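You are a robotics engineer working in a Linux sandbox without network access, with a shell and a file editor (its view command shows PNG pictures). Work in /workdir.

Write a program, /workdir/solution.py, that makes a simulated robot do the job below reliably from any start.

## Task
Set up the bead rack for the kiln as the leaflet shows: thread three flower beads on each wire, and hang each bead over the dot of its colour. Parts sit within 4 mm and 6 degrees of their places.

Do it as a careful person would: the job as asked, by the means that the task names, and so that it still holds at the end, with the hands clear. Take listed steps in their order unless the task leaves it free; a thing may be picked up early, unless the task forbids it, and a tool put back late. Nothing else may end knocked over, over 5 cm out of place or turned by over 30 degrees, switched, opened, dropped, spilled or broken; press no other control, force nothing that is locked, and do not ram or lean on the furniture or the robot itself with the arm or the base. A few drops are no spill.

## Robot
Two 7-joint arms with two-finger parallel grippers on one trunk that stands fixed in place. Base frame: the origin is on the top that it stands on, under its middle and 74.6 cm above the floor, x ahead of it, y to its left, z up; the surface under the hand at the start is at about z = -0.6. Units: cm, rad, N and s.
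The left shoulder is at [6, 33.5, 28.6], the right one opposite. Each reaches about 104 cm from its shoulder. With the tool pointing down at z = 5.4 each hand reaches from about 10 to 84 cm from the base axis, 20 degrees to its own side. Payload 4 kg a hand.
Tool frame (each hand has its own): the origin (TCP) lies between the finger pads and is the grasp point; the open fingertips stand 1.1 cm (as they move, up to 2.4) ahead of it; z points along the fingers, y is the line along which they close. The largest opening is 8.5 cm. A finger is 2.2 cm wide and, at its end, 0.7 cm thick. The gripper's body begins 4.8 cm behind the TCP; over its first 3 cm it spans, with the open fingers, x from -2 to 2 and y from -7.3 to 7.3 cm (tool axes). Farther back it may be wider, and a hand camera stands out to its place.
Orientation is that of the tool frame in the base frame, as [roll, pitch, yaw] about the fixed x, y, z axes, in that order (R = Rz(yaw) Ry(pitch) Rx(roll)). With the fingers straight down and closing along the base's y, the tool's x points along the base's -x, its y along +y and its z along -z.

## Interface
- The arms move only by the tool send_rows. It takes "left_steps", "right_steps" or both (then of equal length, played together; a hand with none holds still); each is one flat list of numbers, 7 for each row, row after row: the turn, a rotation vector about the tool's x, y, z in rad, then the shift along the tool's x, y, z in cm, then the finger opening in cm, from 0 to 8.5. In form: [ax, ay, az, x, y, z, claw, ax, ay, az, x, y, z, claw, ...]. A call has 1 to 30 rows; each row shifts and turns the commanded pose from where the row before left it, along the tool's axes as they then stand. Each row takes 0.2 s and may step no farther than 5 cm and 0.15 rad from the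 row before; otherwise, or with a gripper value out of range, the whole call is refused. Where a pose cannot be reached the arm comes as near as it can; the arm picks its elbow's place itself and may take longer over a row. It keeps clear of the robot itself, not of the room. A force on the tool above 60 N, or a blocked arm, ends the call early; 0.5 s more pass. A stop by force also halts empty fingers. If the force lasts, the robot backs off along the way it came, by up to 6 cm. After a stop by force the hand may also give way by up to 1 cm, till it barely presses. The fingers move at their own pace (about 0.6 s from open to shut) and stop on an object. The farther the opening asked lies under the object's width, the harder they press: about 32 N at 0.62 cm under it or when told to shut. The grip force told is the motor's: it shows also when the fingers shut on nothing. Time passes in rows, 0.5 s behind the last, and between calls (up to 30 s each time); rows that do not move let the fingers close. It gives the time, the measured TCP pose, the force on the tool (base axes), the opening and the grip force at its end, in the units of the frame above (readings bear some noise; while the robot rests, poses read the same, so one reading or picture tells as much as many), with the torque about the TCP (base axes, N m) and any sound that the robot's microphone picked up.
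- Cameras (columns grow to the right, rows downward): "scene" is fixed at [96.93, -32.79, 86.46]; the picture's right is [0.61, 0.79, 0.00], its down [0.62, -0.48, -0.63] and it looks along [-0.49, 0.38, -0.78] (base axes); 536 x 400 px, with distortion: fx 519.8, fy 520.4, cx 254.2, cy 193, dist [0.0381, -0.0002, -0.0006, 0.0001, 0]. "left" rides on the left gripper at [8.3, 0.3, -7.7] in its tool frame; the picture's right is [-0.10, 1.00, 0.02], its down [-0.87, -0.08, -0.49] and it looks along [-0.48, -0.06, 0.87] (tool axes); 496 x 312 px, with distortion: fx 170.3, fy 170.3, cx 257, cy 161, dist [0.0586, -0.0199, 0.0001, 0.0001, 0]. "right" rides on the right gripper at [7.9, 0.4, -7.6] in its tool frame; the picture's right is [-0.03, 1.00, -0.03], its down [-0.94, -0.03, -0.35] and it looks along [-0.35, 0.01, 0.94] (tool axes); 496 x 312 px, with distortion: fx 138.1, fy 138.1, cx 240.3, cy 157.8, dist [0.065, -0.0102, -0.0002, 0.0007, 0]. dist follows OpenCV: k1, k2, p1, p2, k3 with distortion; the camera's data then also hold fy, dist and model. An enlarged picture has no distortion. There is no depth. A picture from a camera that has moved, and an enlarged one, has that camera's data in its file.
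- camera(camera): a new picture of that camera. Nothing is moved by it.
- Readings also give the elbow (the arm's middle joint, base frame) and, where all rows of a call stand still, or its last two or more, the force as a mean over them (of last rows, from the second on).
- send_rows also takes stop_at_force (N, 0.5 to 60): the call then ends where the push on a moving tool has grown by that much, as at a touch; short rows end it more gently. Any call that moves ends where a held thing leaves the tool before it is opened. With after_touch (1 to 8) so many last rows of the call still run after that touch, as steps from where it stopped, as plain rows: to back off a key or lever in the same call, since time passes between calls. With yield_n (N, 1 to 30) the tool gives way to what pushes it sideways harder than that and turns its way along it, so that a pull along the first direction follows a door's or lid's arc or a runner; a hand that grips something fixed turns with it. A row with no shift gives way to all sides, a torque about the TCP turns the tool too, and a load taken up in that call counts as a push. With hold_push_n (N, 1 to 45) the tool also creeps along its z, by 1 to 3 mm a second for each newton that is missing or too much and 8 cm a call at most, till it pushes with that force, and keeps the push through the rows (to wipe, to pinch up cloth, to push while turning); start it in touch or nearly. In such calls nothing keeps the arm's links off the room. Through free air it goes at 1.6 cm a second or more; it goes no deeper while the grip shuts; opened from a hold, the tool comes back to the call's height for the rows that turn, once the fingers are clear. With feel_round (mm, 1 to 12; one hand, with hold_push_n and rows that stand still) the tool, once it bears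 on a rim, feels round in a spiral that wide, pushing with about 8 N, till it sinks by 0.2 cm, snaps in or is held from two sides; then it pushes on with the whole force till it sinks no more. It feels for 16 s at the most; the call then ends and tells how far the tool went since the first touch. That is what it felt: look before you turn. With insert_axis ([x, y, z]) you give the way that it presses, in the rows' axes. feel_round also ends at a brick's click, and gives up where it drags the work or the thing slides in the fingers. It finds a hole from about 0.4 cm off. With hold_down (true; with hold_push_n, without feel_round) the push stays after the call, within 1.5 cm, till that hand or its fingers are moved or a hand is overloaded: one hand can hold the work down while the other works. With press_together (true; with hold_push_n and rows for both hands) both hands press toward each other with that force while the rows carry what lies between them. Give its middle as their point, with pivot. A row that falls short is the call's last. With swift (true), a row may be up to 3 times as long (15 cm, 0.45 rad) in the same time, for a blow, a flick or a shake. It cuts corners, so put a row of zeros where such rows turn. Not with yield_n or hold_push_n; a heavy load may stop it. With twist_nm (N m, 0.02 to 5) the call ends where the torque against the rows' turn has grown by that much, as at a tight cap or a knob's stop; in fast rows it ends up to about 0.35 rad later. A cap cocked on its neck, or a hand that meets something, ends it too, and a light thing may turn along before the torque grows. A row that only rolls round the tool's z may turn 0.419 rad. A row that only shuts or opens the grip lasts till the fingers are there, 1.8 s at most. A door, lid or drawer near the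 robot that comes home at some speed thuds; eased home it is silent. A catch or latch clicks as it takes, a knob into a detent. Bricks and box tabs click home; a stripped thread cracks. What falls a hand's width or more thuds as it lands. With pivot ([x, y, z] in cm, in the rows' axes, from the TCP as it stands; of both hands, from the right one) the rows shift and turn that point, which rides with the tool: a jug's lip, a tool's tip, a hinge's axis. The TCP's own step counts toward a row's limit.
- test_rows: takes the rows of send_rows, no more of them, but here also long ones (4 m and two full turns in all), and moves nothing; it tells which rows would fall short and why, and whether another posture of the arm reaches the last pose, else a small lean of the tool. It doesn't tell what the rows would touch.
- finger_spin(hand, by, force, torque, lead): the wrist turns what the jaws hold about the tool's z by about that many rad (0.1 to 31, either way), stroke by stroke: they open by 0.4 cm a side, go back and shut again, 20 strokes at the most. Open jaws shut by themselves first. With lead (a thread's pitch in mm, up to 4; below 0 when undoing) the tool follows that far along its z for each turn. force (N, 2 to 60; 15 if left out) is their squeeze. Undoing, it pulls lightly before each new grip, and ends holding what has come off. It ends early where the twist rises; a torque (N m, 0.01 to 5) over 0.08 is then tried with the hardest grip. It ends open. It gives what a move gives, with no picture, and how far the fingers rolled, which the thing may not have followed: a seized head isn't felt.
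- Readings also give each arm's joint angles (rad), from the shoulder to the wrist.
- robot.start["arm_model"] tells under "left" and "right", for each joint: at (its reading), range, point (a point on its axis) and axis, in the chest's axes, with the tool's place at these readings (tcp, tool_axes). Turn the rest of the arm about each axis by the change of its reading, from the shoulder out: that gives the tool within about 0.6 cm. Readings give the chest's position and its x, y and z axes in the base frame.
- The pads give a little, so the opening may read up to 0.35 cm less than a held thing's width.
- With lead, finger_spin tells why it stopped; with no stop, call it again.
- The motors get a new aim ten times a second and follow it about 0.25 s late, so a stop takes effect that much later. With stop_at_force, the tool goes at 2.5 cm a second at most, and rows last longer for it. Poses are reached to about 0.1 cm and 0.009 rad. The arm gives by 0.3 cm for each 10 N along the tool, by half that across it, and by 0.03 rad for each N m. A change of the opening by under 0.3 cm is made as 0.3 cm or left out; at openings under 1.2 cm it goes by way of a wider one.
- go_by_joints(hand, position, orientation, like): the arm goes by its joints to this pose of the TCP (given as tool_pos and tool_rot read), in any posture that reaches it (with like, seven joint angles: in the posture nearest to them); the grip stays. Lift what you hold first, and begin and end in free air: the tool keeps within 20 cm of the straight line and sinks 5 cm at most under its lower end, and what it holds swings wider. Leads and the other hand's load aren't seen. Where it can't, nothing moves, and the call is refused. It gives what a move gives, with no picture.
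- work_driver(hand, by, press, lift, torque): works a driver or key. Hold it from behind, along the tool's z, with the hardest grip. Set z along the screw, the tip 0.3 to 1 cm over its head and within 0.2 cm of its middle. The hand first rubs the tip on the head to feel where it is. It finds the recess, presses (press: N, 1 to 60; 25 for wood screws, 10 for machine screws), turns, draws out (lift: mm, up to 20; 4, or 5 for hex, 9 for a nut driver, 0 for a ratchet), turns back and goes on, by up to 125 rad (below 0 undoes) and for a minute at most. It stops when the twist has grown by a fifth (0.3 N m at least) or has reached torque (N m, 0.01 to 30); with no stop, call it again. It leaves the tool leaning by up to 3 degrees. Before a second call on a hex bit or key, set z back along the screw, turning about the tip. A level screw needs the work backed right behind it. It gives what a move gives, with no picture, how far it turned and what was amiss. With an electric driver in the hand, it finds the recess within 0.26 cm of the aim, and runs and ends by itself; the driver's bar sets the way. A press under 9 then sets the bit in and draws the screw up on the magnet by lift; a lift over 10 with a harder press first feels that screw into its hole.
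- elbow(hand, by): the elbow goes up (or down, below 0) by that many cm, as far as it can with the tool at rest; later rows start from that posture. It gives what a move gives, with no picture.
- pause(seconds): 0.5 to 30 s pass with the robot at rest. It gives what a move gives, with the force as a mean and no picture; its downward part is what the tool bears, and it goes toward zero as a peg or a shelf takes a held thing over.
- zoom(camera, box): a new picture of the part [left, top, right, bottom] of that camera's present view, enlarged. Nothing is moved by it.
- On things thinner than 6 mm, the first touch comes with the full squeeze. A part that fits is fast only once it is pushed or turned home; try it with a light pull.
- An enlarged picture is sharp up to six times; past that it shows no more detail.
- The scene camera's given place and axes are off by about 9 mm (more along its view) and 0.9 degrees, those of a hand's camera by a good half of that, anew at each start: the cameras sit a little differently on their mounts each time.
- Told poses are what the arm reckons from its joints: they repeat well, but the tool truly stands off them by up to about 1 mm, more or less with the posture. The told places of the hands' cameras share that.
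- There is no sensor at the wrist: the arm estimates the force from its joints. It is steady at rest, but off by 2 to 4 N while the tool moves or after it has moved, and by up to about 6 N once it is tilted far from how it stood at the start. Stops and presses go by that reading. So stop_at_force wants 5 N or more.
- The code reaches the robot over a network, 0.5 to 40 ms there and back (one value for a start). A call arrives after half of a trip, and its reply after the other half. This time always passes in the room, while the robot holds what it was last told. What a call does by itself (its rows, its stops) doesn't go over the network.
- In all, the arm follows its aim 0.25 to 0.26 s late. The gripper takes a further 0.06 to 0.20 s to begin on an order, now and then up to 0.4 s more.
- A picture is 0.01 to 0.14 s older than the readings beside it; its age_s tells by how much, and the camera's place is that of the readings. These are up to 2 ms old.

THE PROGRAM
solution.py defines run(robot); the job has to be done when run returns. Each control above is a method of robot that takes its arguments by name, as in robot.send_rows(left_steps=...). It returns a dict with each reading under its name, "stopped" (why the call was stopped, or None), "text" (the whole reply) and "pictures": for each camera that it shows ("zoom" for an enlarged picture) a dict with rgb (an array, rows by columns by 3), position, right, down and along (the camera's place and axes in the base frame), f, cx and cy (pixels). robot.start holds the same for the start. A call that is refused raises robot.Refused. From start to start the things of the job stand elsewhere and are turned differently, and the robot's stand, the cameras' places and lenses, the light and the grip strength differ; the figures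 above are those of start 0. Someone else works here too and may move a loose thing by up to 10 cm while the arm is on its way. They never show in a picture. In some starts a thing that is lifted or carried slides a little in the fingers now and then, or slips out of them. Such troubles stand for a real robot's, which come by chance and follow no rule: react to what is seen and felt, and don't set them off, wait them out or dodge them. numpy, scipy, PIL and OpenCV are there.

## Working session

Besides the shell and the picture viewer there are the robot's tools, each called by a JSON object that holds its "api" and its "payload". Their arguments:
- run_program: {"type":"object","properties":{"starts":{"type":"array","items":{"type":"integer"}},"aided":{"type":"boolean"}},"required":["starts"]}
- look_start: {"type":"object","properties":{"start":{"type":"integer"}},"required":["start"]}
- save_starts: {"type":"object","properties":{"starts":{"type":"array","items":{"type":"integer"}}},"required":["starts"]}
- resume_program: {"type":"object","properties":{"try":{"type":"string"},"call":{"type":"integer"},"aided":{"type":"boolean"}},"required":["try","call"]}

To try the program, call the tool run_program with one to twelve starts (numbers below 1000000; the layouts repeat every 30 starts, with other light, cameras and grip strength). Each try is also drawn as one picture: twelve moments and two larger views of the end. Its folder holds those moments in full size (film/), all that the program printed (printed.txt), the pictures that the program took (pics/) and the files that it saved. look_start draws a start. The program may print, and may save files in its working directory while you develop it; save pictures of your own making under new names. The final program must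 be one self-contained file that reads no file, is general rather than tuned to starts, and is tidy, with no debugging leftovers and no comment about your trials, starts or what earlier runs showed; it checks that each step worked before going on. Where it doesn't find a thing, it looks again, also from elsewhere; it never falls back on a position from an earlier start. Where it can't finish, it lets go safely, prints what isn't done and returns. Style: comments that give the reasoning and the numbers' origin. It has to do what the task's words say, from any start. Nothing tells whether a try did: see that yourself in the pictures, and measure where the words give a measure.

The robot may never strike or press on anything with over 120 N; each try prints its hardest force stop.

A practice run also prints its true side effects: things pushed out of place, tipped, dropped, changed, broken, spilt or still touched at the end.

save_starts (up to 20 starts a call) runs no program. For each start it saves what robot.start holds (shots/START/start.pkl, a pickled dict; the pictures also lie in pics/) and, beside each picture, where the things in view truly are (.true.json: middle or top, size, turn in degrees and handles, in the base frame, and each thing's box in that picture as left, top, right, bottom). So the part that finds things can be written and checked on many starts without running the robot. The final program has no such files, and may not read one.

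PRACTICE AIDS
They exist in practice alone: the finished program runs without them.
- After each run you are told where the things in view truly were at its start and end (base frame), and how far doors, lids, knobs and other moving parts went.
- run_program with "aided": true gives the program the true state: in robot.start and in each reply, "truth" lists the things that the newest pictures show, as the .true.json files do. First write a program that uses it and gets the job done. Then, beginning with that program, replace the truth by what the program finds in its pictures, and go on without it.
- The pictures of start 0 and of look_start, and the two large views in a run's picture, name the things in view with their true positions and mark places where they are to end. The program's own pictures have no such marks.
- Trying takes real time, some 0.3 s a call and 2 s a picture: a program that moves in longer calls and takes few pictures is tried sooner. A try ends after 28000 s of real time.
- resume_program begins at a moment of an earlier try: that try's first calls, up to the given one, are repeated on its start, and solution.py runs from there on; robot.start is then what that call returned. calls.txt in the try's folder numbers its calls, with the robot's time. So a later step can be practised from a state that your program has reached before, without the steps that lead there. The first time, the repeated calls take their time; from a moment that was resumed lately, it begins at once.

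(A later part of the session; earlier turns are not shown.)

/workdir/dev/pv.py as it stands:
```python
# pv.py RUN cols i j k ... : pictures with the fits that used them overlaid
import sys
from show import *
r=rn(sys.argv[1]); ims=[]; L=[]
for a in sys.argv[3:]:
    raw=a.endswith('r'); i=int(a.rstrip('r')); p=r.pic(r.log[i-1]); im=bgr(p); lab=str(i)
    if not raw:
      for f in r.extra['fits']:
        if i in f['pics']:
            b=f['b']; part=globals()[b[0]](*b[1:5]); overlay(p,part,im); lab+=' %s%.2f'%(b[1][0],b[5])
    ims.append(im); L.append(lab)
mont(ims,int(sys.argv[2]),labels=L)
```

```bash
cd /workdir && sed -n 1,330p src/50_job.py
```

```text
HOVER = 3.5             # above a grip, the fingertips clear the part and the camera sees it
WIRE_GRIP = 3.3         # from the wire's middle: three beads beside the fingers then balance it
WIRE_SLOPE = np.pi / 3  # beads slide down this surely, and the other hand still comes from above
WIRE_SPARE = 1.15       # of opening, which should not be under the 1.2 cm that the jaws set well
WIRE_DEPTHS = 0.6, 0.35, 0.08   # of the fingertips past its middle; the last is for a bare top
BEAD_WIDE = 2.83        # 2.9 over the petals' tips, 2.76 over their flanks
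BEAD_SPARE = 0.9        # of opening: four times what a bead's measured place errs by on each side
IN_PLACE = 0.17         # leaves over half of the 4 mm allowed to the error of measuring


class Job(Bench):
    """The left hand holds a wire aslant, and the right hand threads the beads on it. The wire is
    then laid in its notches, where the beads are slid over their dots."""

    def __init__(self, robot):
        super().__init__(robot)
        self.mishaps = (Setback, robot.Refused)
        self.trouble = None     # where a part was last missed
        self.suspects = []      # parts that may have stayed where they were, but need measuring

    # --- Taking and letting go

    def take(self, hand, part, options, width, spare):
        """Grips a part by the best of these poses, after a last look at it from close by.
        The fingers come with this much to spare or, where there is no room for that, with less."""
        def approach(opening):
            hand.asked = opening
            return self.go(hand, options, HOVER, hand_boxes(opening, width), [part])

        landmark = part.at(part.landmark)
        eyes = [pos + HOVER * UP + axes @ hand.mount[0] for _, pos, axes in options]
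        blocked = hidden(landmark, np.reshape(eyes, (-1, 3)), self.obstacles([part]))
        options = [(cost + 3 * blind, *pose) for (cost, *pose), blind in zip(options, blocked)]
        try:
            pos, axes = approach(width + spare)
        except NoWay:
            pos, axes = approach(width + 0.6)
        picture = hand.look(landmark, min(part.reach, 7) + 1.2)
        seen, riders = part.fitted([picture], self.palette, *part.play()), self.riders(part)
        # If it was just missed here and then found here again, it is only hidden from this side.
        confirmed = np.linalg.norm(self.trouble - part.centre) < 0.4
        self.trouble, self.suspects = part.centre, [part] * (part in self.parts)
        self.forget(part, *riders)
        if seen.match < part.sure_close:
            if not confirmed:
                raise Setback(f"a {part.name} is not where it was")
            seen = part
        spin = seen.axes @ part.axes.T
        pos, axes = seen.centre + spin @ (pos - part.centre), spin @ axes
        hand.settle(pos + (HOVER - 1) * overhead(axes), axes)
        # Close over the board or a bead, a wire leaves less to grip than heights err by, and would
        # be squeezed out downward. There the fingertips feel their way down as far as they can.
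        depth = (pos - seen.centre) @ axes[:, 2] + fingertip(width)
        extra = 0.4 * (isinstance(part, Wire) and depth < 0.15 and axes[2, 2] < -0.999)
        if hand.feel(pos - hand.pos - extra * UP, 0.5) > 0.3 + extra:
            raise Setback(f"the fingers met something beside a {part.name}")
        if abs(hand.grip(0) - width) > 0.15 + 0.1 * width:      # pads give, and sizes vary
            raise Setback(f"the fingers did not close on a {part.name}")
        hand.hold([seen, *sorted(riders, key=lambda bead: bead.centre @ axes[:, 0])])
        hand.load_width, self.suspects = hand.opening, []
        # The jaws have centred it and turned it square to them. Its axis is taken to point to
        # the camera's side, or for a bead upward.
        own = hand.load[0]
        axis = unit(own.axis * [1, 0, 1]) * np.sign(own.axis @ [1, 0, -1])
        hand.load[0] = own.posed(own.centre * [1, 0, 1], frame(axis, np.cross([0, 1, 0], axis)))

    def remeasure(self, hand, pictures, slide, pivot):
        """Finds the held part anew: between the pads it can slide two ways and pivot. Pictures
        tell those apart poorly, so the simplest account that fits about as well is taken."""
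        part, *riders = hand.held()
        shifts = hand.axes.T[::2]
        part = part.simplest(pictures, self.palette, [0.1 * shifts], [slide * shifts],
                             [slide * shifts, pivot * hand.axes[:, 1]])
        if part.match > part.sure_close:
            hand.hold([part, *riders])
        return part.match > part.sure_close

    def release(self, hand, opening):
        """Opens the fingers and draws them clear. Gives the part as it was let go."""
        parts, hand.load = hand.held(), []
        self.parts += parts
        self.trouble = hand.pos
        hand.grip(opening)
        hand.move_by(HOVER * UP)
        return parts[0]

    def strain(self, hand, pos, axes):
        """What a pose costs: turning the wrist, and putting the camera out over the board's
        edge, where jars stand about."""
        _, heading, outward = hand.posture(pos, axes)
        camera = self.board.local(pos + axes @ hand.mount[0])[:2]
        overhang = max(0, *(np.abs(camera - BOARD_MIDDLE) - BOARD_HALF))
        return 0.4 * abs(heading - outward) + 0.2 * overhang

    def lengthwise_grips(self, hand, part, places, depths, width=0.0):
        """Poses with the pads along a part, at one of these places (counted towards the camera's
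        side) and the fingertips one of these depths past its landmark. The first are best."""
        options = []
        for way, lean in product((part, part.reversed()), (0, 0.15, -0.15, 0.3, -0.3, 0.45, -0.45)):
            axes = way.axes * [1, -1, -1] @ turn([0, lean, 0])
            awkward = 5 * abs(lean) + self.strain(hand, part.centre, axes)
            for place, depth in product(places, depths):
                tips = way.at(place * way.AXIS + way.landmark) + depth * axes[:, 2]
                cost = awkward + 2 * abs(place - places[0]) + 5 * (1 - depth / depths[0])
                options.append((cost, tips - fingertip(width) * axes[:, 2], axes))
        return options

    def free_places(self, hand):
        """Poses that hold the load level just above a free spot of the board, best a handy one."""
        part = hand.load[0]
        lean = np.arctan2(part.axis[2], part.axis[0])
        if isinstance(part, Bead):
            # Leaning farther would bring the cameras down to the board. A bead tips back on its
            # face from up to 65 degrees, so it does the rest by itself.
            lean = np.clip(wrap(lean + np.pi / 2 - 0.3, np.pi) + 0.3, -0.5, 0.75)
        body = np.vstack([block((-1.1, 1.1), 0, fingertip(hand.opening)),
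                          *(each.body() for each in hand.load)])
        things, options = KDTree(self.obstacles()[:, :2]), []
        for spot in self.board.place(block((-32, 37), (-5, 13), 0, step=3)):
            if isinstance(part, Wire):      # that is for the left hand, all else for the right
                cost = 0.3 * np.linalg.norm(spot - self.station())
            else:
                cost = (0.15 * np.linalg.norm(spot - self.board.at(-15, 10))
                        + 20 * (not self.handy(spot)))
            for heading in np.arange(12) * np.pi / 6 if self.floor(spot) < spot[2] + 0.1 else ():
                axes = downward(self.board.angle + heading, lean)
                height = spot[2] + 0.25 - (body @ axes[2]).min()
                pos = np.r_[(spot - axes @ part.centre)[:2], height]
                room = things.query(pos[:2] + body[::3] @ axes[:2].T)[0].min()
                if room > 1:        # with 3.2 cm all round it can be gripped again from any side
                    options.append((cost + 4 * max(3.2 - room, 0) + self.strain(hand, pos, axes),
                                    pos, axes))
        return options

    def set_down(self, hand):
        """Lays the load on the board by touch, and sees that it stays there."""
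        pos, _ = self.go(hand, self.free_places(hand), 1.5, hand_boxes(hand.opening + 1.2, 0))
        hand.feel(pos - hand.pos)
        part = self.release(hand, hand.opening + 1.2)
        if not self.inspect(part, hand):
            raise Setback(f"a {part.name} did not stay where it was laid")

    def drag(self, part):
        """Draws a lying part that is too hemmed in for a grip into the open, by shut fingers
        pressed on its top. The pads hold better than the board does."""
        hand = self.free_hand(part.centre)
        body, things = part.body(), KDTree(self.obstacles([part])[:, :2])

        def ease(way):
            gaps = [things.query((body + share * way)[:, :2])[0].min()
                    for share in np.arange(1, 9) / 8]
            return np.prod(np.minimum(gaps, 0.5)) * min(gaps[-1], 4) / (20 + np.linalg.norm(way))

        way = max((length * level(self.rack.angle + heading * np.pi / 16)
                   for length, heading in product((4, 8, 13), range(32))), key=ease)
        top, options = np.r_[part.centre[:2], body[:, 2].max()], []
        for heading, lean in product(self.rack.angle + np.arange(12) * np.pi / 6, (0, 0.3, -0.3)):
            axes = downward(heading, lean)
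            options.append((10 * abs(lean) + self.strain(hand, top, axes),
                            top - fingertip(0) * axes[:, 2], axes))
        hand.asked, self.trouble = 0, part.centre
        self.forget(part)
        self.go(hand, options, 1.0, ignoring=[part])
        self.suspects = [part.posed(part.centre + way)]
        hand.feel(part.centre - top - UP)
        hand.send(hand.rows(hand.path([(hand.pos + way, hand.axes)], 0.08)), hold_push_n=TOUCH_N)
        hand.move_by(HOVER * UP)
        raise Setback(f"a {part.name} had to be drawn into the open")

    # --- Plates

    def seat_of(self, side):
        middle = self.rack.at(side * SLOT_U, 0, FOOT_TOP + PLATE_HIGH / 2)
        return Plate("wood", self.rack.scale, middle, frame(self.rack.v))

    def seated(self, plate, side):
        """Whether a plate stands as its slot would hold it. On the rim it is 1 cm higher."""
        seat = self.seat_of(side)
        return (np.all(np.abs((plate.centre - seat.centre) @ seat.axes) < [0.5, 0.4, 0.25])
                and np.all(np.abs(plate.axis @ seat.axes[:, 1:]) < 0.04))

    def seat_plate(self, side):
        if any(self.seated(plate, side) for plate in self.all(Plate)):
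            return
        hand = next((hand for hand in (self.left, self.right) if hand.load), None)
        hand = hand or self.take_plate(side)
        if isinstance(hand.load[0], FallenPlate):
            hand = self.hand_over(hand)
        self.lower_plate(hand, side)
        plate = self.inspect(self.release(hand, 2.5), hand)
        if not plate or not self.seated(plate, side):
            raise Setback("a plate does not stand in its slot")

    def take_plate(self, side):
        """Picks up the nearest plate that can be had, and gives the hand that has it."""
        self.search(spot_plates, {"wood": 2}, self.trouble)
        plates = sorted((plate for plate in self.all(Plate) if not self.seated(plate, -side)),
                        key=lambda plate: np.linalg.norm(plate.centre - self.rack.origin))
        for plate in plates:
            for hand in self.hands_for(plate.centre):
                with suppress(NoWay):
                    if isinstance(plate, FallenPlate):
                        self.take_by_edges(hand, plate)
                    else:
                        self.take_by_faces(hand, plate, (0, 2.5, -2.5))
                    return hand
        for plate in self.all(FallenPlate):
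            self.drag(plate)
        self.forget(*plates)
        raise Setback("no plate is to be had")

    def take_by_faces(self, hand, plate, places):
        # At best the pads reach as far again past the notches' bottoms as those are deep.
        grips = self.lengthwise_grips(hand, plate, places, (2 * NOTCH_DEEP, 1.6, 0.55))
        self.take(hand, plate, grips, PLATE_THICK * plate.scale, 1.5)

    def take_by_edges(self, hand, plate):
        """Grips a fallen plate between two notches, best with those to the other hand's side."""
        width = PLATE_HIGH * plate.scale
        grips = [(cost + 2 * (hand.side * axes[:, 0] @ plate.axis > 0), pos, axes)
                 for place in (2.5, -2.5) for cost, pos, axes in
                 self.lengthwise_grips(hand, plate, [place], (1.1, 0.6), width)]
        self.take(hand, plate, grips, width, 1.2)
        if hand.axes[:, 0] @ plate.axis < 0:
            hand.load = [hand.load[0].reversed()]

    def hand_over(self, giver):
        """A plate can go in its slot only when held by its faces. So it is shown to the other hand
        notches first, each hand leaning 45 degrees to its own side. Gives that other hand."""
        taker, options = self.other(giver), []
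        for u, askew in product((-14, -7, 0, 7, 14), np.arange(-5, 6) * 0.2):
            toward = level(taker.side * np.pi / 2 + askew)
            pos, axes = giver.pose_for(self.board.at(u, 12, 12),
                                       frame(np.cross(toward, UP), UP - toward))
            if giver.reaches(pos - 7 * axes[:, 2], axes):       # it has to draw back from there
                options.append((3 * abs(askew) + 0.3 * abs(pos[1]), pos, axes))
        self.go(giver, options, pace=0.6)
        plate = giver.held()[0]
        plate = Plate(plate.stuff, plate.scale, plate.centre, frame(plate.axis, plate.axes[:, 1]))
        self.take_by_faces(taker, plate, (-3.2, 3.2))
        giver.load = []
        giver.grip(giver.opening + 1.2)
        giver.move_by(-7 * giver.axes[:, 2])
        return taker

    def lower_plate(self, hand, side):
        """Brings the held plate over its slot, measures both again, and feels it down."""
        def pose(way):
            return hand.pose_for(self.seat_of(side).centre, frame(way * self.rack.v))

        above = RIM_TOP - FOOT_TOP + 0.5
        _, axes = self.go(hand, [(self.strain(hand, *pose(way)), *pose(way)) for way in (1, -1)],
                          above + 1.5)
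        self.check_foot(hand)
        self.remeasure(hand, [hand.look(hand.held()[0].at(Plate.landmark), 12)], 1.5, 0.25)
        pos, axes = pose(np.sign(axes[:, 0] @ self.rack.v))
        hand.settle(pos + above * UP, axes)
        hand.feel(-(above + 0.6) * UP, 0.15)
        # The rim would stop it 1 cm short. Below that the slot narrows, and a plate that is
        # a degree askew wedges there, so it is pushed on with a slight twisting to and fro.
        if 0.15 < hand.pos[2] - pos[2] < 0.8:
            twists = 0.025 * np.sin(np.linspace(0, 4 * np.pi, 17))
            places = np.linspace(hand.pos, pos - 0.3 * UP, len(twists))
            hand.send(hand.rows([(place, turn(twist * UP) @ axes)
                                 for place, twist in zip(places, twists)]), stop_at_force=20)

    def check_plate(self, side):
        """Sees that a plate is still upright. After a knock it stays leaning on the rim of its
        slot, with its top 1.6 cm aside, and has to be pushed back."""
        pictures = []
        for _ in range(4):
            seat = self.seat_of(side)
            pictures.append(self.look(self.left, seat.outline(), 8.5, pictures, self.parts))
            plate = seat.fitted(pictures[-1:], self.palette, seat.axes.T[:2] * [[0.5], [2.2]])
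            aside = (plate.centre - seat.centre) @ self.rack.u
            if plate.match > plate.sure_close:
                if abs(aside) < 0.6:    # three times the error of measuring
                    return
                if self.check_foot(self.left):
                    self.push_plate(plate, -aside * self.rack.u)
        raise Setback("a plate no longer stands upright in its slot")

    def push_plate(self, plate, way):
        """Pushes a plate's top with shut fingers, midway between two wires. They start 0.6 cm off
        its face and stop 0.3 cm short, from where it drops upright by itself."""
        place = plate.at([2.5, 0, PLATE_HIGH / 2]) - (PLATE_THICK / 2 + 1.1 + 0.6) * unit(way)
        hand = self.free_hand(place)
        hand.asked = 0
        grips = self.lengthwise_grips(hand, self.notches(0).posed(place), [0], [0.55])
        pos, _ = self.go(hand, grips, HOVER, ignoring=self.parts)
        if hand.feel(pos - hand.pos) < 0.3:
            hand.feel(way + 0.3 * unit(way))
        hand.move_by(HOVER * UP)

    # --- Beads

    def loose(self, colour=None):
        """The beads that are on no wire."""
        return [bead for bead in self.all(Bead, colour)
                if not any(wire.carries(bead) for wire in self.all(Wire))]

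    def bead_grips(self, hand, bead):
        """Poses that grip a bead across its petals, so that the hole stays free. Upright, deep
        and in the middle of the pads is best."""
        if any(wire.covers(bead) for wire in self.all(Wire)):
            return []
        headings, rolls = self.rack.angle + np.arange(24) * np.pi / 12, [0]
        if not bead.flat:
            rolls = [0, 0.15, -0.15]
            headings = bearing(bead.axis) + np.add.outer([0, np.pi], rolls).ravel()
        leans, options = (0, 0.15, -0.15, 0.3, -0.3, 0.5, -0.5, 0.7), []
        for heading, roll, lean in product(headings, rolls, leans):
            axes = downward(heading, lean) @ turn([roll, 0, 0])
            cost = (6 * (abs(lean) + abs(roll)) + 5 * abs(axes[:, 1] @ bead.axis)
                    + self.strain(hand, bead.centre, axes))
            for depth, aside in product((0.5, 0.25, 0), (0, 0.6, -0.6)):
                pos = bead.centre - axes @ [aside, 0, fingertip(BEAD_WIDE) - depth * bead.scale]
                options.append((cost + 4 * (0.5 - depth) + 6 * abs(aside), pos, axes))
        return options

    def take_bead(self, hand, bead):
        self.take(hand, bead, self.bead_grips(hand, bead), BEAD_WIDE * bead.scale, BEAD_SPARE)

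    def best_grip(self, hand, bead):
        boxes = hand_boxes(BEAD_WIDE * bead.scale + BEAD_SPARE, BEAD_WIDE * bead.scale)
        return next(self.ranked(hand, self.bead_grips(hand, bead), boxes,
                                self.obstacles([bead]), GRIP_ROOM), None)

    def station(self):
        """Where the wire's tip is held for threading: in front of the foot, so that nothing can
```

```bash
cd /workdir && sed -n 330,764p src/50_job.py
```

```text
        """Where the wire's tip is held for threading: in front of the foot, so that nothing can
        fall on the rack, and to its left, so that the right hand has room. The left wrist (35 cm
        farther left) stays within its room, and the wire's other end 4.5 cm above the board."""
        tip = self.board.at(12, 10.5, 4.5 + WIRE_LONG * np.sin(WIRE_SLOPE))
        return np.minimum(tip, [np.inf, ELBOW_ROOM - 38, np.inf])

    def handy(self, place):
        """Whether the right hand can fetch from here, upright, while the left holds the wire."""
        return (place[1] < self.station()[1] - 10
                and 28 < np.linalg.norm((place - self.right.shoulder)[:2]) < 69.5)

    def effort(self, bead):
        """0 for a bead that can be threaded from where it lies, 1 if it has to be laid ready
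        first, 2 if it cannot be gripped as things stand."""
        grip = self.best_grip(self.right, bead)
        if grip and bead.flat and self.handy(bead.centre) and grip[1][2, 2] < -np.cos(0.2):
            return 0
        return 1 if grip or self.best_grip(self.left, bead) else 2

    def make_handy(self, bead, row):
        """Lays a bead ready for threading, or else clears the way to it."""
        if self.left.load and not (self.handy(bead.centre) and self.best_grip(self.right, bead)):
            self.hang_wire(row)
        for hand in self.hands_for(bead.centre):
            try:
                self.take_bead(hand, bead)
            except NoWay:
                continue
            self.set_down(hand)
            return
        wires = [wire for wire in self.all(Wire)
                 if wire.hinders(bead) and self.row_of(wire) is None]
        free = [later for later in range(row, 3) if not self.wire_in(later)]
        if self.left.load or not wires or not free:
            self.drag(bead)
        self.take_wire(max(wires, key=lambda wire: wire.hinders(bead)), row)
        self.hang_wire(free[0])

    # --- Wires

    def riders(self, part):
        return list(filter(part.carries, self.all(Bead))) if isinstance(part, Wire) else []

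    def order(self, row):
        """A row's colours as they are threaded: the first bead ends up at the left."""
        return self.palette.pattern[row][::-1]

    def notches(self, row):
        """A wire as it should hang. Its axis points right, to the end that beads go on by."""
        middle = self.rack.at(0, (row - 1) * DOT_PITCH[1], WIRE_HUNG)
        return Wire("steel", self.rack.scale, middle, frame(-self.rack.u))

    def row_of(self, wire):
        """The row in whose notches a wire hangs, if any."""
        for row in range(3):
            goal = self.notches(row)
            if (np.all(np.abs((wire.centre - goal.centre) @ goal.axes) < [3.5, 0.6, 0.8])
                    and abs(wire.axis @ goal.axis) > np.cos(0.1)):
                return row
        return None

    def wire_in(self, row):
        return next((wire for wire in self.all(Wire) if self.row_of(wire) == row), None)

    def strung(self, row):
        """Whether a row's wire hangs with all its beads, in the order of the dots."""
        beads = sorted(self.riders(self.wire_in(row)), key=self.notches(row).along)
        return [bead.stuff for bead in beads] == self.order(row)

    def next_wire(self, row):
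        """Of the wires that lie uppermost, that begun for this row, else that most in the way."""
        done = [self.wire_in(other) for other in range(3) if self.strung(other)]
        wires = [wire for wire in self.all(Wire) if wire not in done]
        if not wires:
            raise Setback("a wire is nowhere to be seen")
        blocked = [bead for bead in self.loose()
                   if any(wire.hinders(bead) for wire in wires) and self.effort(bead) == 2]
        return max(wires, key=lambda wire: (
            not any(other.covers(wire) for other in wires), self.row_of(wire) == row,
            len(self.riders(wire)), sum(map(wire.hinders, blocked)), wire.centre @ self.board.v))

    def threadable(self, load, row):
        """Whether a wire and its beads, given in tool axes, are held as threading needs it:
        square, well between the pads, behind its middle and behind beads in the right order."""
        wire, beads = load[0], sorted(load[1:], key=lambda bead: bead.centre[0])
        depth = fingertip(0) - wire.centre[2] + wire.centre[0] * wire.axis[2] / wire.axis[0]
        return (abs(wire.axis[2]) < 0.2 and depth > 0.25 and wire.centre[0] > WIRE_GRIP - 1.1
                and all(bead.centre[0] > 0 for bead in beads)
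                and [bead.stuff for bead in beads] == self.order(row)[:len(beads)])

    def take_wire(self, wire, row):
        """Grips a wire, if possible fit for threading."""
        load = [wire, *self.riders(wire)]
        places = [-WIRE_GRIP, *np.linspace(-5.7, 5.7, 20)]      # all lie between the plates
        grips = []
        for cost, pos, axes in self.lengthwise_grips(self.left, wire, places, WIRE_DEPTHS):
            fit = self.threadable([part.seen_from(pos, axes) for part in load], row)
            grips.append((cost + 15 * (not fit), pos, axes))
        try:
            self.take(self.left, wire, grips, 2 * WIRE_RADIUS * wire.scale, WIRE_SPARE)
        except NoWay:
            self.fetch_wire(wire)
        if len(load) > 1 and self.threadable(self.left.load, row):
            self.offer_wire()       # this gathers the beads at the fingers
        elif len(load) > 1:
            self.shed_beads(1)
            self.shed_beads(-1)

    def fetch_wire(self, wire):
        """Lays a wire that has rolled somewhere awkward in the open, by any hand and any grip."""
        for hand in self.hands_for(wire.centre):
            grips = self.lengthwise_grips(hand, wire, [0, *np.arange(-9.5, 10)], WIRE_DEPTHS)
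            try:
                self.take(hand, wire, grips, 2 * WIRE_RADIUS * wire.scale, WIRE_SPARE)
            except NoWay:
                continue
            self.set_down(hand)
            raise Setback("a wire had to be laid in the open")
        self.forget(wire)
        raise Setback("a wire cannot be gripped where it seems to lie")

    def shed_beads(self, end):
        """Lets the beads on one side of the left hand's fingers slide off the wire, gently: that
        end is dipped to the board, where they stop, and then drawn out of them."""
        left = self.left
        wire, *beads = left.load
        staying = [bead for bead in beads if end * bead.centre[0] < 0]
        if staying == beads:
            return

        def dipped(pos, axes, slope=0.8):
            point, tilted = wire.at([end * wire.reach, 0, 0]), axes @ turn([0, -end * slope, 0])
            low = np.r_[(pos + axes @ point)[:2], self.board.origin[2] + 1.1]
            return low - tilted @ point, tilted

        boxes, points = hand_boxes(left.opening, 0), self.surroundings(left)
        pos, axes = self.go(left, [(cost, *pose) for cost, *pose in self.free_places(left)
                                   if left.reaches(*dipped(*pose))
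                                   and self.clearance(boxes, *dipped(*pose), points) > 1])
        left.follow([dipped(pos, axes, slope) for slope in np.linspace(0.2, 0.8, 13)], 0.3)
        self.trouble = left.held()[0].at([end * wire.reach, 0, 0])
        left.load = [wire, *staying]
        left.move_by(3 * UP - 8 * end * axes @ wire.axis, 0.1)

    def offer_wire(self):
        """Holds the wire up for threading, unless it already is."""
        wire = self.left.held()[0]
        if wire.axis[2] < np.sin(WIRE_SLOPE - 0.2):
            options = []
            for heading in np.arange(-2.0, -0.7, 0.15):
                axis = np.cos(WIRE_SLOPE) * level(heading) + np.sin(WIRE_SLOPE) * UP
                middle = self.station() - axis * wire.reach * wire.scale
                askew = abs(heading - bearing(-self.board.u))
                options.append((askew, *self.left.pose_for(middle, frame(axis))))
            self.go(self.left, options, pace=0.6)

    def thread(self):
        """Puts the right hand's bead over the tip of the offered wire and lets it slide down."""
        left, right = self.left, self.right
        wire, *riders = left.held()
        tip, gripped = Tip(wire.stuff, wire.scale, wire.centre, wire.axes), right.load[0]

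        def before_tip(gap):
            middle = tip.at([tip.reach + BEAD_THICK / 2 + gap, 0, 0])
            return right.pose_for(middle, frame(tip.axis, np.cross(tip.axis, UP)))

        # The camera cannot tell a bead that slid sideways in the fingers from one that slid
        # forward, which is harmless. So half of what it sees is believed, then all, then none.
        for trust in (0.5, 1, 0):
            self.go(right, [(0, *before_tip(3.2))])
            picture = right.look(tip.at([tip.reach + 1.5, 0, 0]), 5)
            tip = tip.simplest([picture], self.palette, *(
                (tip.axes.T[::2] * [[slide], [1]], 0.2 * left.axes[:, 1]) for slide in (0.5, 3)))
            bead = gripped.posed(right.pos + right.axes @ gripped.centre, right.axes @ gripped.axes)
            seen = bead.fitted([picture], self.palette, right.axes.T[:2] * [[1.2], [0.3]])
            slid = (seen.centre - bead.centre) @ right.axes[:, 0]
            if not tip.found or seen.match < seen.sure_close or abs(slid) > 0.8:
                raise Setback("the bead or the wire has shifted in the fingers")
            right.load = [gripped.posed(gripped.centre + [trust * slid, 0, 0])]
            right.settle(*before_tip(0.9))
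            # It goes 3.5 cm past the tip, which keeps the tip 2 cm short of the palm.
            if right.feel(-5.7 * tip.axis, 0.4) < 2.5 and not left.has_lost_load():
                break
            right.follow([before_tip(3.2)])
        else:
            raise Setback("the bead does not go over the wire's tip")
        if np.linalg.norm(tip.at([10, 0, 0]) - wire.at([10, 0, 0])) > 0.6:      # twice the error
            left.hold([wire.posed(tip.centre, tip.axes), *riders])
        right.load = []
        right.grip(right.opening + 1.2)
        right.move_by(8 * tip.axis)

    def has_arrived(self, colour):
        """Whether a new bead has come down the offered wire. It should rest on the fingers,
        1.1 cm from the grip, or on the bead before it."""
        left = self.left
        wire, *riders = left.held()
        first = (1.1 - left.load[0].centre[0] / left.load[0].axis[0]) / wire.scale + BEAD_THICK / 2
        beads = [Bead(stuff, wire.scale, wire.at([first + index * BEAD_THICK, 0, 0]), wire.axes)
                 for index, stuff in enumerate([*(bead.stuff for bead in riders), colour])]
        seen = beads[-1].fitted([left.look(beads[-1].centre, 3.5)], self.palette,
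                                wire.axes.T * [[1.5], [0.5], [0.5]], [0.3 * wire.axes[:, 1]])
        self.trouble = wire.at([wire.reach, 0, 0])
        if seen.match > seen.sure_close:
            left.hold([wire, *beads])
        return seen.match > seen.sure_close

    def hang_wire(self, row):
        """Lays the left hand's wire in a row's notches, and sees what it carries."""
        left, count = self.left, len(self.left.load) - 1

        def pose():
            goal = self.notches(row)
            return left.pose_for(goal.centre + 0.1 * UP, goal.axes)

        self.go(left, [(0, *pose())], HOVER, pace=0.6)
        self.check_foot(left)
        pos, axes = pose()
        left.settle(pos + (NOTCH_DEEP + 0.3) * UP, axes)
        left.feel(pos - left.pos)
        # The first bead can catch on the fingertips, and would then lift the wire out again. The
        # sign is an opening that has grown by more than its noise, or does not come as asked.
        for _ in range(2):
            if left.opening < left.load_width + 0.05 and left.grip(1.4) > 1.3:
                break
            self.tilt_wire(row)
        self.release(left, 1.4)
        self.measure_row(row, count)

    def tilt_wire(self, row):
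        """Tilts the held wire about the right plate's notch and back, so that its beads slide
        away from the fingers until that plate stops them. Half a radian overcomes friction."""
        left, goal = self.left, self.notches(row)
        left.grip(0)
        edge = goal.at([SLOT_U + PLATE_THICK / 2, 0, 0])
        tilts = [turn(angle * goal.axes[:, 1]) for angle in np.linspace(0, 0.5, 11)]
        poses = [(edge + tilt @ (left.pos - edge), tilt @ left.axes) for tilt in tilts]
        while poses[1:] and not left.can_follow(left.path(poses)):
            poses.pop()     # with the arm stretched, the wrist allows a little less
        left.follow(poses + 5 * poses[-1:] + poses[::-1])       # five rows give them a second

    def string_row(self, row):
        """Threads a wire and hangs it. Each round does what is next as things then stand."""
        left = self.left
        for _ in range(24):
            if self.strung(row):
                return
            if left.load and not self.threadable(left.load, row):
                self.hang_wire(row)     # on the rack it can be gripped properly
            wire = None if left.load else self.next_wire(row)
            done = [bead.stuff for bead in self.riders(wire) + left.load[1:]]
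            wanted = [colour for colour in self.order(row) if colour not in done]
            if not all(map(self.loose, wanted)):
                if left.load:
                    self.hang_wire(row)     # to search with both hands
                raise Setback("a bead is missing")
            choice = [min(((self.effort(bead), np.linalg.norm(bead.centre - self.rack.origin), bead)
                           for bead in self.loose(colour)), key=lambda rated: rated[:2])
                      for colour in wanted]
            awkward = [bead for effort, _, bead in choice if effort]
            if awkward:
                self.make_handy(awkward[0], row)
            elif wire:
                self.take_wire(wire, row)
            elif wanted:
                self.offer_wire()
                self.take_bead(self.right, choice[0][2])
                self.thread()
                if not self.has_arrived(wanted[0]):
                    self.hang_wire(row)
                    raise Setback("a bead did not come down the wire")
            else:
                self.hang_wire(row)
        raise Setback("the beads keep getting out of hand")

    # --- Spacing the beads on the rack

    def measure_row(self, row, count=3):
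        """Notes the hung wire and its beads as a new picture shows them. If that lacks any of
        them, it looks again from other sides."""
        goal, pictures = self.notches(row), []
        for _ in range(3):
            pictures.append(self.look(self.left, goal.outline(), 11.5, pictures, self.parts))
            wire = goal.fitted(pictures[-1:], self.palette, *goal.play_in_notches())
            beads = wire.beads_on(pictures[-1:], self.palette, count)
            self.forget(self.wire_in(row), *self.riders(self.wire_in(row)))
            # Shifted this far, an end may have dropped off its plate, which one view hardly shows.
            if abs(goal.along(wire)) > 1.8:
                if not (self.inspect(wire, self.left) and self.wire_in(row)):
                    break
            if wire.found:
                self.note(wire, *beads)
                if len(beads) >= count:
                    return
        self.trouble = goal.centre
        raise Setback("a wire does not hang with its beads")

    def slide(self, place, way, width, lift):
        """Grips what is at a place on the rack, and moves it along its wire. Lifted just clear
        of what it rests on, it drags nothing along."""
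        hand = self.left
        hand.asked = width + 0.65       # any wider, and a finger would brush the next row's beads
        grips = self.lengthwise_grips(hand, self.notches(0).posed(place), [0], [0.55])
        pos, axes = self.go(hand, grips, 2.5, ignoring=self.parts)
        hand.settle(pos + 2.5 * UP, axes)
        if hand.feel(pos - hand.pos, 0.5) < 0.3 and abs(hand.grip(width - 0.6) - width) < 0.3:
            hand.move_by(lift * UP)
            hand.feel(way, 0.5)
            hand.move_by(-lift * UP / 2)
        hand.grip(width + 0.65)
        hand.move_by(HOVER * UP)

    def space_row(self, row):
        """Slides beads, and the wire if it has shifted, until a picture shows all in place."""
        scale, u = self.rack.scale, self.rack.u
        thick, wall = BEAD_THICK * scale, (SLOT_U - PLATE_THICK / 2) * scale
        for _ in range(16):
            if not self.strung(row):
                raise Setback("the beads hang in the wrong order")
            wire = self.wire_in(row)
            beads = sorted(self.riders(wire), key=lambda bead: bead.centre @ u)
            drift, *places = [(part.centre - self.rack.origin) @ u for part in (wire, *beads)]
            drift *= abs(drift) > IN_PLACE
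            # Beads go by the wire's middle, as they will ride along when the wire is put right.
            errors = drift + DOT_PITCH[0] * scale * np.array([-1, 0, 1]) - places
            faces = np.r_[-wall - thick / 2, places, wall + thick / 2]
            gaps = np.diff(faces) - thick
            # No step is so long that it could drag the wire's end (2 cm beyond) off a plate.
            steps = np.clip(errors, np.maximum(-2 - drift, -gaps[:3]),
                            np.minimum(2 - drift, gaps[1:]))
            index = np.abs(steps).argmax()
            if abs(drift) > 0.9 or drift and abs(steps[index]) <= IN_PLACE:
                widest = faces[gaps.argmax():][:2].mean()
                self.slide(wire.centre + (widest - drift) * u, -drift * u, 2 * WIRE_RADIUS, 0.2)
            elif abs(steps[index]) > IN_PLACE:
                # The fingers are wider than a bead, so they stand off from a close neighbour.
                aside = 0.85 * (int(gaps[index] < 1) - int(gaps[index + 1] < 1))
                place = beads[index].centre + aside * u
                place += (wire.centre - place) @ self.rack.v / 2 * self.rack.v
                self.slide(place, steps[index] * u, BEAD_WIDE * scale, BEAD_SAG)
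            elif np.abs(errors).max() <= IN_PLACE:
                return
            self.measure_row(row)
        raise Setback("the beads do not come to rest over their dots")

    # --- The whole job

    def survey(self):
        self.calibrate()
        self.trouble = self.board.at(-20, -4)       # the plates are set out right of the foot

    def find_wires(self):
        """Measures the wires in the three grooves of their rest, from the same two pictures."""
        guesses = [Wire("steel", self.board.scale,
                        self.board.at(*REST_MIDDLE + [0, groove * REST_PITCH], WIRE_RESTING),
                        frame(-self.board.u)) for groove in (-1, 0, 1)]
        pictures = []
        for _ in range(2):
            outline = np.vstack([wire.outline() for wire in guesses])
            pictures.append(self.look(self.left, outline, 11.5, pictures))
        for guess in guesses:
            wire = guess.fitted(pictures, self.palette, *guess.play_in_notches())
            if wire.found:
                self.note(wire)

    def make_row(self, row):
        """Does whatever a row still lacks. For a finished row that is just a check."""
        if not self.left.load:
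            self.check_plate(-1)
            self.check_plate(1)
            if not self.all(Wire):
                self.find_wires()
        if not self.strung(row):
            self.search(spot_wires, {"steel": 3}, self.trouble)
            self.search(spot_beads, dict.fromkeys(COLOURS, 3), self.trouble)
            self.string_row(row)
        else:
            self.measure_row(row)
        self.space_row(row)

    def recover(self):
        """After a setback: writes off what was dropped, draws empty hands clear, and lays down
        a bead. A plate, or the left hand's wire, is kept, and its step goes on from there."""
        lost = []
        for hand in (self.right, self.left):
            if hand.has_lost_load():
                self.trouble, lost, hand.load = hand.pos, hand.load, []
        for hand, unwanted in ((self.right, (Bead, Wire)), (self.left, Bead)):
            if not hand.load and hand.pos[2] < hand.shoulder[2]:    # higher up it is clear already
                if hand.asked < hand.opening - 0.2:
                    hand.grip(hand.opening + 1)
                hand.move_by(-5.5 * hand.axes[:, 2])    # also off the tip of a wire
            elif hand.load and isinstance(hand.load[0], unwanted):
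                self.set_down(hand)
        if lost and isinstance(lost[0], Bead) and self.left.load:
            self.has_arrived(lost[0].stuff)     # it may have been over the tip already
        if self.palette and not self.left.load and not self.right.load:
            self.confirm_foot()     # with a load, that is done as it is brought to the rack
        if lost and isinstance(lost[0], Wire):      # it may have dropped into the notches
            self.suspects = [self.notches(row) for row in range(3) if not self.wire_in(row)
                             and np.linalg.norm(self.notches(row).centre - self.trouble) < 12]
        while self.suspects:
            self.inspect(self.suspects.pop())

    def persist(self, step, *arguments):
        """Does a step, taking it up again after setbacks. Tells whether it got done."""
        for _ in range(10):
            try:
                step(*arguments)
                return True
            except self.mishaps as setback:
                print(f"Setback: {setback}.")
                with suppress(*self.mishaps):
                    self.recover()
        return False

    def withdraw(self):
        for hand in (self.right, self.left):
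            if hand.load:
                self.set_down(hand)
            self.park(hand)


def run(robot):
    job = Job(robot)
    rows = list(enumerate(("near", "middle", "far")))
    steps = [("finding the rack", job.survey),
             ("the left plate", job.seat_plate, 1), ("the right plate", job.seat_plate, -1),
             *((f"the {name} wire", job.make_row, row) for row, name in rows),
             *((f"the last check of the {name} wire", job.make_row, row) for row, name in rows)]
    while steps and job.persist(*steps[0][1:]):
        steps.pop(0)
    if job.rack and not job.persist(job.withdraw):
        steps.append(("clearing the hands",))
    print("Not done: " + ", ".join(step[0] for step in steps) if steps else "The rack is set up.")
```

```bash
cd /workdir && python3 dev/show.py 124 875 935 | cut -c1-220; tail -30 runs/040_start124/printed.txt | cut -c1-200
```

```text
040_start124 rack (array([48.76, -0.38,  0.48]), np.float64(1.536), np.float64(0.953))
875 916.9 l make_handy>take_bead>take>approach>go>park>follow n12 [44.09 39.93 31.84] o3.36 F[-0. -2.  2.]
  *** Setback: the left hand finds no way to where it is needed.
877 920.1 r recover>confirm_foot>look>go>follow n10 [ 57.97 -13.49  13.95] o3.28 F[-0. -2. -1.]
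878 920.1 r recover>confirm_foot>look>look
879 920.1 r recover>confirm_foot>check_foot>look
881 922.7 r check_plate>look>go>park>follow n10 [ 44.01 -40.07  32.03] o3.28 F[ 2. -2. -2.]
883 927.0 l check_plate>look>go>follow n13 [45.96 -2.05 14.44] o0.00 F[-1.  0.  1.]
884 927.0 l check_plate>look>look
      fit Plate wood [48.4  -7.84  5.15] -> [48.4  -7.81  5.15] ax [ 1.   -0.03  0.  ] m0.98 [884]
886 929.5 l check_plate>look>go>follow n6 [46.57 12.97 14.14] o0.00 F[ 0. -2. -1.]
887 929.5 l check_plate>look>look
      fit Plate wood [48.88  7.4   5.15] -> [48.93  7.37  5.15] ax [ 1.   -0.03  0.  ] m0.89 [887]
888 929.5 r search>sweeps>look
889 929.5 r search>sweeps>look
890 929.5 r search>sweeps>look
891 929.5 r search>sweeps>look
893 932.8 l search>inspect>look>go>follow n4 [47.35 21.22 14.02] o0.00 F[-1. -1.  0.]
894 932.8 l search>inspect>look>look
896 934.2 l search>inspect>look>go>follow n4 [54.52 25.14 13.9 ] o0.00 F[ 0. -0. -0.]
897 934.2 l search>inspect>look>look
      fit Bead yellow [49.24 16.15  0.86] -> [49.48 16.87  1.01] ax [ 0.1  -0.03  0.99] m1.00 [894, 897]
      fit Bead yellow [49.48 16.87  1.15] -> [49.58 16.87  1.15] ax [0. 0. 1.] m1.00 [894, 897]
899 940.6 l make_handy>take_bead>take>approach>go>follow n24 [49.59 16.18  6.71] o3.60 F[ 0. -0.  1.]
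900 940.6 l make_handy>take_bead>take>look
      fit Bead yellow [49.58 16.87  1.15] -> [49.58 16.87  1.15] ax [0. 0. 1.] m0.93 [900]
901 941.4 l make_handy>take_bead>take>settle>follow n1 [49.43 16.28  5.61] o3.60 F[-0.  1.  2.]
902 942.1 l make_handy>take_bead>take>settle>follow n1 [49.66 16.28  5.71] o3.60 F[1. 1. 1.]
903 943.7 l make_handy>take_bead>take>feel n6 [49.57 16.25  4.29] o3.60 F[ 1. -1.  2.] STOP stopped in row 6 (left hand): 
  *** Setback: the fingers met something beside a bead.
904 944.6 l recover>move_by>follow n2 [49.49 14.56  9.52] o3.60 F[-0. -0.  1.]
906 948.2 l recover>confirm_foot>look>go>park>follow n15 [43.95 39.9  32.18] o3.60 F[-2. -1.  3.]
908 950.7 r recover>confirm_foot>look>go>follow n10 [ 58.   -13.45  14.  ] o3.28 F[ 1. -4. -2.]
909 950.7 r recover>confirm_foot>look>look
910 950.7 r recover>confirm_foot>check_foot>look
912 952.5 r recover>confirm_foot>look>go>follow n6 [44.81 -5.5  13.91] o3.28 F[ 1. -3. -1.]
913 952.5 r recover>confirm_foot>look>look
914 952.5 r recover>confirm_foot>check_foot>look
916 955.3 r recover>inspect>look>go>park>follow n11 [ 43.91 -40.04  31.98] o3.28 F[ 1. -1. -0.]
918 958.2 l recover>inspect>look>go>follow n8 [42.07 22.5  14.1 ] o3.60 F[ 0. -1.  2.]
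919 958.2 l recover>inspect>look>look
921 959.6 l recover>inspect>look>go>follow n4 [48.74 18.11 13.92] o3.60 F[-3. -2.  1.]
922 959.6 l recover>inspect>look>look
      fit Bead yellow [49.58 16.87  1.15] -> [49.54 16.85  1.16] ax [ 0.03 -0.01  1.  ] m0.99 [919, 922]
      fit Bead yellow [49.54 16.85  1.15] -> [49.56 16.85  1.15] ax [0. 0. 1.] m0.99 [919, 922]
924 961.8 l check_plate>look>go>follow n7 [46.21 -2.31 14.27] o3.60 F[ 1. -1.  1.]
925 961.8 l check_plate>look>look
      fit Plate wood [48.49 -8.    5.15] -> [48.44 -7.79  5.15] ax [ 1.   -0.04  0.  ] m0.95 [925]
927 964.4 l check_plate>look>go>follow n6 [46.75 12.93 14.19] o3.60 F[-2. -1. -0.]
928 964.4 l check_plate>look>look
      fit Plate wood [49.03  7.24  5.15] -> [48.89  7.37  5.15] ax [ 1.   -0.04  0.  ] m0.95 [928]
930 970.1 l make_handy>take_bead>take>approach>go>follow n24 [49.48 16.31  6.69] o3.60 F[-0. -2. -0.]
931 970.1 l make_handy>take_bead>take>look
      fit Bead yellow [49.56 16.85  1.15] -> [49.56 16.86  1.15] ax [0. 0. 1.] m0.93 [931]
932 971.0 l make_handy>take_bead>take>settle>follow n1 [49.55 16.19  5.65] o3.60 F[-0.  0.  1.]
933 972.5 l make_handy>take_bead>take>feel n5 [49.62 16.18  4.3 ] o3.60 F[-1. -1.  3.] STOP stopped in row 5 (left hand): 
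  *** Setback: the fingers met something beside a bead.
934 973.5 l recover>move_by>follow n2 [49.47 14.57  9.49] o3.60 F[-1.  1. -1.]
t329 row 0 hung off by -2.9
[411 t=392] Setback: a wire does not hang with its beads.
t689 row 0 leaned side 1 out -1 [14, 0]
  pushed back 1.45 [0, 0]
t884 row 1 leaned side -1 out 1 [0, 14]
  pushed back 1.49 [0, 0]
[875 t=917] Setback: the left hand finds no way to where it is needed.
[903 t=944] Setback: the fingers met something beside a bead.
[933 t=972] Setback: the fingers met something beside a bead.
[961 t=1001] Setback: the fingers met something beside a bead.
[987 t=1027] Setback: the fingers met something beside a bead.
[1015 t=1055] Setback: the fingers met something beside a bead.
[1041 t=1081] Setback: the fingers met something beside a bead.
[1069 t=1110] Setback: the fingers met something beside a bead.
[1111 t=1156] Setback: the left hand finds no way to where it is needed.
[1138 t=1178] Setback: the fingers met something beside a bead.
[1155 t=1193] Not done: the far wire, the last check of the near wire, the last check of the middle wire, the last check of the far wire
real 1555 s cpu 88 s
```

```bash
cd /workdir && python3 dev/pv.py 124 3 894 897 900 919 922 931 && python3 dev/show.py 145 975 1031 | cut -c1-200 | grep -v check_plate | grep -v confirm_foot | head -50;  python3 dev/show.py 140 905 985 | cut -c1-200 | grep -v check_plate | grep -v confirm_foot | grep -v "fit Plate" | head -60
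```

```text
040_start145 rack (array([45.28, -1.  ,  0.32]), np.float64(1.653), np.float64(0.99))
975 1044.2 l make_handy>take_bead>take>approach>go>park>follow n16 [44.16 39.98 31.88] o3.43 F[-0.  0.  0.]
  *** Setback: the left hand finds no way to where it is needed.
      fit Plate wood [45.93 -8.9   5.17] -> [45.85 -8.86  5.17] ax [1.   0.08 0.  ] m0.98 [984]
      fit Plate wood [44.63  6.9   5.17] -> [44.62  6.95  5.17] ax [1.   0.08 0.  ] m0.92 [987]
988 1055.9 r search>sweeps>look
989 1055.9 r search>sweeps>look
990 1055.9 r search>sweeps>look
991 1055.9 r search>sweeps>look
993 1059.9 l search>inspect>look>go>follow n7 [50.03 33.92 13.84] o0.00 F[-0.  0. -0.]
994 1059.9 l search>inspect>look>look
996 1061.6 l search>inspect>look>go>follow n5 [53.55 42.84 13.89] o0.00 F[ 1. -0. -1.]
997 1061.6 l search>inspect>look>look
      fit Bead yellow [45.55 32.26  0.72] -> [46.08 32.79  1.78] ax [ 0.21 -0.97  0.07] m0.99 [994, 997]
999 1065.4 l make_handy>take_bead>take>approach>go>follow n9 [46.53 31.37  6.49] o3.67 F[0. 0. 1.]
1000 1065.4 l make_handy>take_bead>take>look
      fit Bead yellow [46.08 32.79  1.78] -> [46.1  32.58  1.78] ax [ 0.21 -0.97  0.07] m1.00 [1000]
1001 1066.2 l make_handy>take_bead>take>settle>follow n1 [46.71 31.3   5.65] o3.67 F[ 0. -0.  1.]
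1002 1067.8 l make_handy>take_bead>take>feel n6 [46.61 31.22  4.52] o3.67 F[-0. -1.  1.] STOP stopped in row 5 (left hand): 
  *** Setback: the fingers met something beside a bead.
1003 1068.9 l recover>move_by>follow n2 [47.51 28.8   9.4 ] o3.67 F[ 1.  1. -0.]
1011 1078.9 r recover>inspect>look>go>park>follow n11 [ 44.09 -40.09  31.78] o3.41 F[0. 1. 0.]
1013 1080.9 l recover>inspect>look>go>follow n7 [41.02 35.53 13.83] o3.67 F[ 2. -1.  0.]
1014 1080.9 l recover>inspect>look>look
1016 1082.4 l recover>inspect>look>go>follow n4 [44.58 42.86 13.83] o3.67 F[ 1. -0.  1.]
1017 1082.4 l recover>inspect>look>look
      fit Bead yellow [46.08 32.79  1.78] -> [46.06 32.84  1.79] ax [ 0.19 -0.98 -0.02] m0.90 [1014, 1017]
      fit Plate wood [45.93 -8.9   5.17] -> [45.86 -8.85  5.17] ax [1.   0.08 0.  ] m0.98 [1020]
      fit Plate wood [44.63  6.9   5.17] -> [44.6   6.95  5.17] ax [1.   0.08 0.  ] m0.91 [1023]
1025 1093.1 l make_handy>take_bead>take>approach>go>follow n21 [46.02 25.6  13.62] o3.67 F[1. 0. 0.]
1026 1094.7 l make_handy>take_bead>take>approach>go>follow
1027 1097.4 l make_handy>take_bead>take>approach>go>follow n11 [46.56 31.15  6.46] o3.67 F[ 1. -1.  2.]
1028 1097.4 l make_handy>take_bead>take>look
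      fit Bead yellow [46.06 32.84  1.79] -> [46.12 32.8   1.79] ax [ 0.19 -0.98 -0.02] m0.99 [1028]
1029 1099.0 l make_handy>take_bead>take>settle>follow
1030 1099.7 l make_handy>take_bead>take>settle>follow n1 [46.66 31.08  5.52] o3.67 F[ 0. -1.  1.]
1031 1101.3 l make_handy>take_bead>take>feel n6 [46.71 31.02  4.24] o3.67 F[ 0. -1.  2.] STOP stopped in row 5 (left hand): 
  *** Setback: the fingers met something beside a bead.
040_start140 rack (array([47.94, -1.11,  0.95]), np.float64(1.511), np.float64(0.996))
905 1017.0 r make_handy>take_bead>take>look
      fit ThreadedBead yellow [52.62 -4.42  4.37] -> [53.27 -4.29  4.37] ax [-0.07 -0.95 -0.31] m-0.01 [905]
  *** Setback: a bead is not where it was.
906 1018.0 r recover>move_by>follow n2 [54.45 -4.14 15.77] o3.43 F[ 2.  1. -1.]
912 1021.4 r recover>inspect>look>go>follow n4 [ 49.29 -10.32  14.42] o3.43 F[ 1.  2. -2.]
913 1021.4 r recover>inspect>look>look
915 1022.8 r recover>inspect>look>go>follow n4 [43.39 -6.37 14.4 ] o3.43 F[-1.  4. -1.]
916 1022.8 r recover>inspect>look>look
      fit ThreadedBead yellow [52.62 -4.42  4.37] -> [53.42 -5.46  6.35] ax [ 0.43 -0.62 -0.66] m0.17 [913, 916]
925 1031.0 r search>sweeps>look
926 1031.0 r search>sweeps>look
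927 1031.0 r search>sweeps>look
928 1031.0 r search>sweeps>look
930 1034.7 l search>inspect>look>go>follow n5 [53.26 21.86 14.48] o1.40 F[-1.  1. -0.]
931 1034.7 l search>inspect>look>look
933 1036.1 l search>inspect>look>go>follow n4 [60.65 25.53 14.48] o1.40 F[-1. -1. -2.]
934 1036.1 l search>inspect>look>look
      fit Bead yellow [55.01 16.5   1.35] -> [55.22 16.45  1.63] ax [0.05 0.01 1.  ] m1.00 [931, 934]
      fit Bead yellow [55.22 16.45  1.65] -> [55.24 16.45  1.65] ax [0. 0. 1.] m1.00 [931, 934]
936 1042.7 l make_handy>take_bead>take>approach>go>park>follow n10 [43.95 40.08 32.45] o3.40 F[-0.  1. -1.]
938 1046.9 l make_handy>take_wire>take>approach>go>follow n15 [54.29 21.5   7.66] o1.49 F[-2.  0. -2.]
939 1046.9 l make_handy>take_wire>take>look
      fit Wire steel [53.81 18.41  2.5 ] -> [53.72 18.57  2.5 ] ax [ 0.15  0.99 -0.01] m0.84 [939]
940 1047.7 l make_handy>take_wire>take>settle>follow n1 [54.24 21.86  6.84] o1.49 F[ 0. -1.  0.]
941 1049.5 l make_handy>take_wire>take>feel n6 [54.2  21.93  4.18] o1.49 F[1. 2. 2.]
942 1050.6 l make_handy>take_wire>take>grip n1 [54.19 21.91  4.18] o0.35 F[1. 2. 2.]
944 1054.0 l make_handy>_hang>hang_wire>go>follow n13 [53.23  1.93 13.5 ] o0.35 F[-3.  1.  0.]
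945 1054.0 l make_handy>_hang>hang_wire>check_foot>look
946 1054.8 l make_handy>_hang>hang_wire>settle>follow n1 [53.1   1.92 11.38] o0.35 F[-0.  0. -1.]
947 1056.3 l make_handy>_hang>hang_wire>feel n5 [53.08  1.98  9.92] o0.35 F[-0.  1.  1.]
948 1057.2 l make_handy>_hang>hang_wire>grip n1 [53.1   1.98 10.01] o1.40 F[-0. -0. -0.]
949 1058.0 l make_handy>_hang>hang_wire>release>grip n1 [53.09  1.98  9.99] o1.40 F[-0. -0. -0.]
950 1058.7 l make_handy>_hang>hang_wire>release>move_by>follow n1 [53.05  1.96 13.55] o1.40 F[-1.  0.  1.]
952 1061.3 l make_handy>_hang>hang_wire>measure_row>look>go>follow n10 [58.31  0.34 20.37] o1.40 F[-2.  0. -1.]
953 1061.3 l make_handy>_hang>hang_wire>measure_row>look>look
      fit Wire steel [52.91 -1.41  8.11] -> [52.97 -1.45  8.11] ax [-0.05 -1.    0.  ] m0.94 [953]
      fit ThreadedBead blue [52.97 -1.45  7.9 ] -> [52.99 -5.09  7.9 ] ax [-0.05 -1.    0.  ] m0.26 [953]
      fit ThreadedBead pink [52.97 -1.45  7.9 ] -> [53.24 -1.75  7.9 ] ax [-0.05 -1.    0.  ] m0.36 [953]
      fit ThreadedBead yellow [52.97 -1.45  7.9 ] -> [53.44  1.76  7.9 ] ax [-0.05 -1.    0.  ] m0.32 [953]
955 1066.7 l make_handy>take_bead>take>approach>go>follow n20 [55.29 16.45  6.97] o3.67 F[ 0.  2. -1.]
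956 1066.7 l make_handy>take_bead>take>look
      fit Bead yellow [55.24 16.45  1.65] -> [55.22 16.47  1.65] ax [0. 0. 1.] m1.00 [956]
957 1067.5 l make_handy>take_bead>take>settle>follow n1 [55.18 16.5   5.97] o3.67 F[ 0.  1. -1.]
958 1069.0 l make_handy>take_bead>take>feel n5 [55.23 16.51  4.6 ] o3.67 F[-0.  2.  0.] STOP stopped in row 5 (left hand): 
  *** Setback: the fingers met something beside a bead.
959 1069.9 l recover>move_by>follow n2 [55.21 16.43 10.13] o3.67 F[-0.  2. -2.]
967 1080.0 r recover>inspect>look>go>park>follow n11 [ 43.9  -39.95  32.45] o3.43 F[ 1.  1. -1.]
969 1082.6 l recover>inspect>look>go>follow n9 [50.97 20.21 14.3 ] o3.67 F[-1.  1. -1.]
970 1082.6 l recover>inspect>look>look
972 1084.2 l recover>inspect>look>go>follow n4 [55.47 27.12 14.48] o3.67 F[-1.  0. -0.]
973 1084.2 l recover>inspect>look>look
      fit Bead yellow [55.24 16.45  1.65] -> [55.25 16.47  1.67] ax [ 0.01 -0.01  1.  ] m1.00 [970, 973]
      fit Bead yellow [55.25 16.47  1.65] -> [55.25 16.46  1.65] ax [0. 0. 1.] m1.00 [970, 973]
981 1091.7 l make_handy>take_bead>take>approach>go>follow n9 [55.27 16.43  6.92] o3.67 F[1. 2. 1.]
982 1091.7 l make_handy>take_bead>take>look
      fit Bead yellow [55.25 16.46  1.65] -> [55.22 16.46  1.65] ax [0. 0. 1.] m1.00 [982]
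983 1092.6 l make_handy>take_bead>take>settle>follow n1 [55.21 16.48  6.01] o3.67 F[-1.  2. -0.]
984 1094.3 l make_handy>take_bead>take>feel n6 [55.26 16.48  4.58] o3.67 F[-2.  1.  2.] STOP stopped in row 6 (left hand): 
  *** Setback: the fingers met something beside a bead.
```

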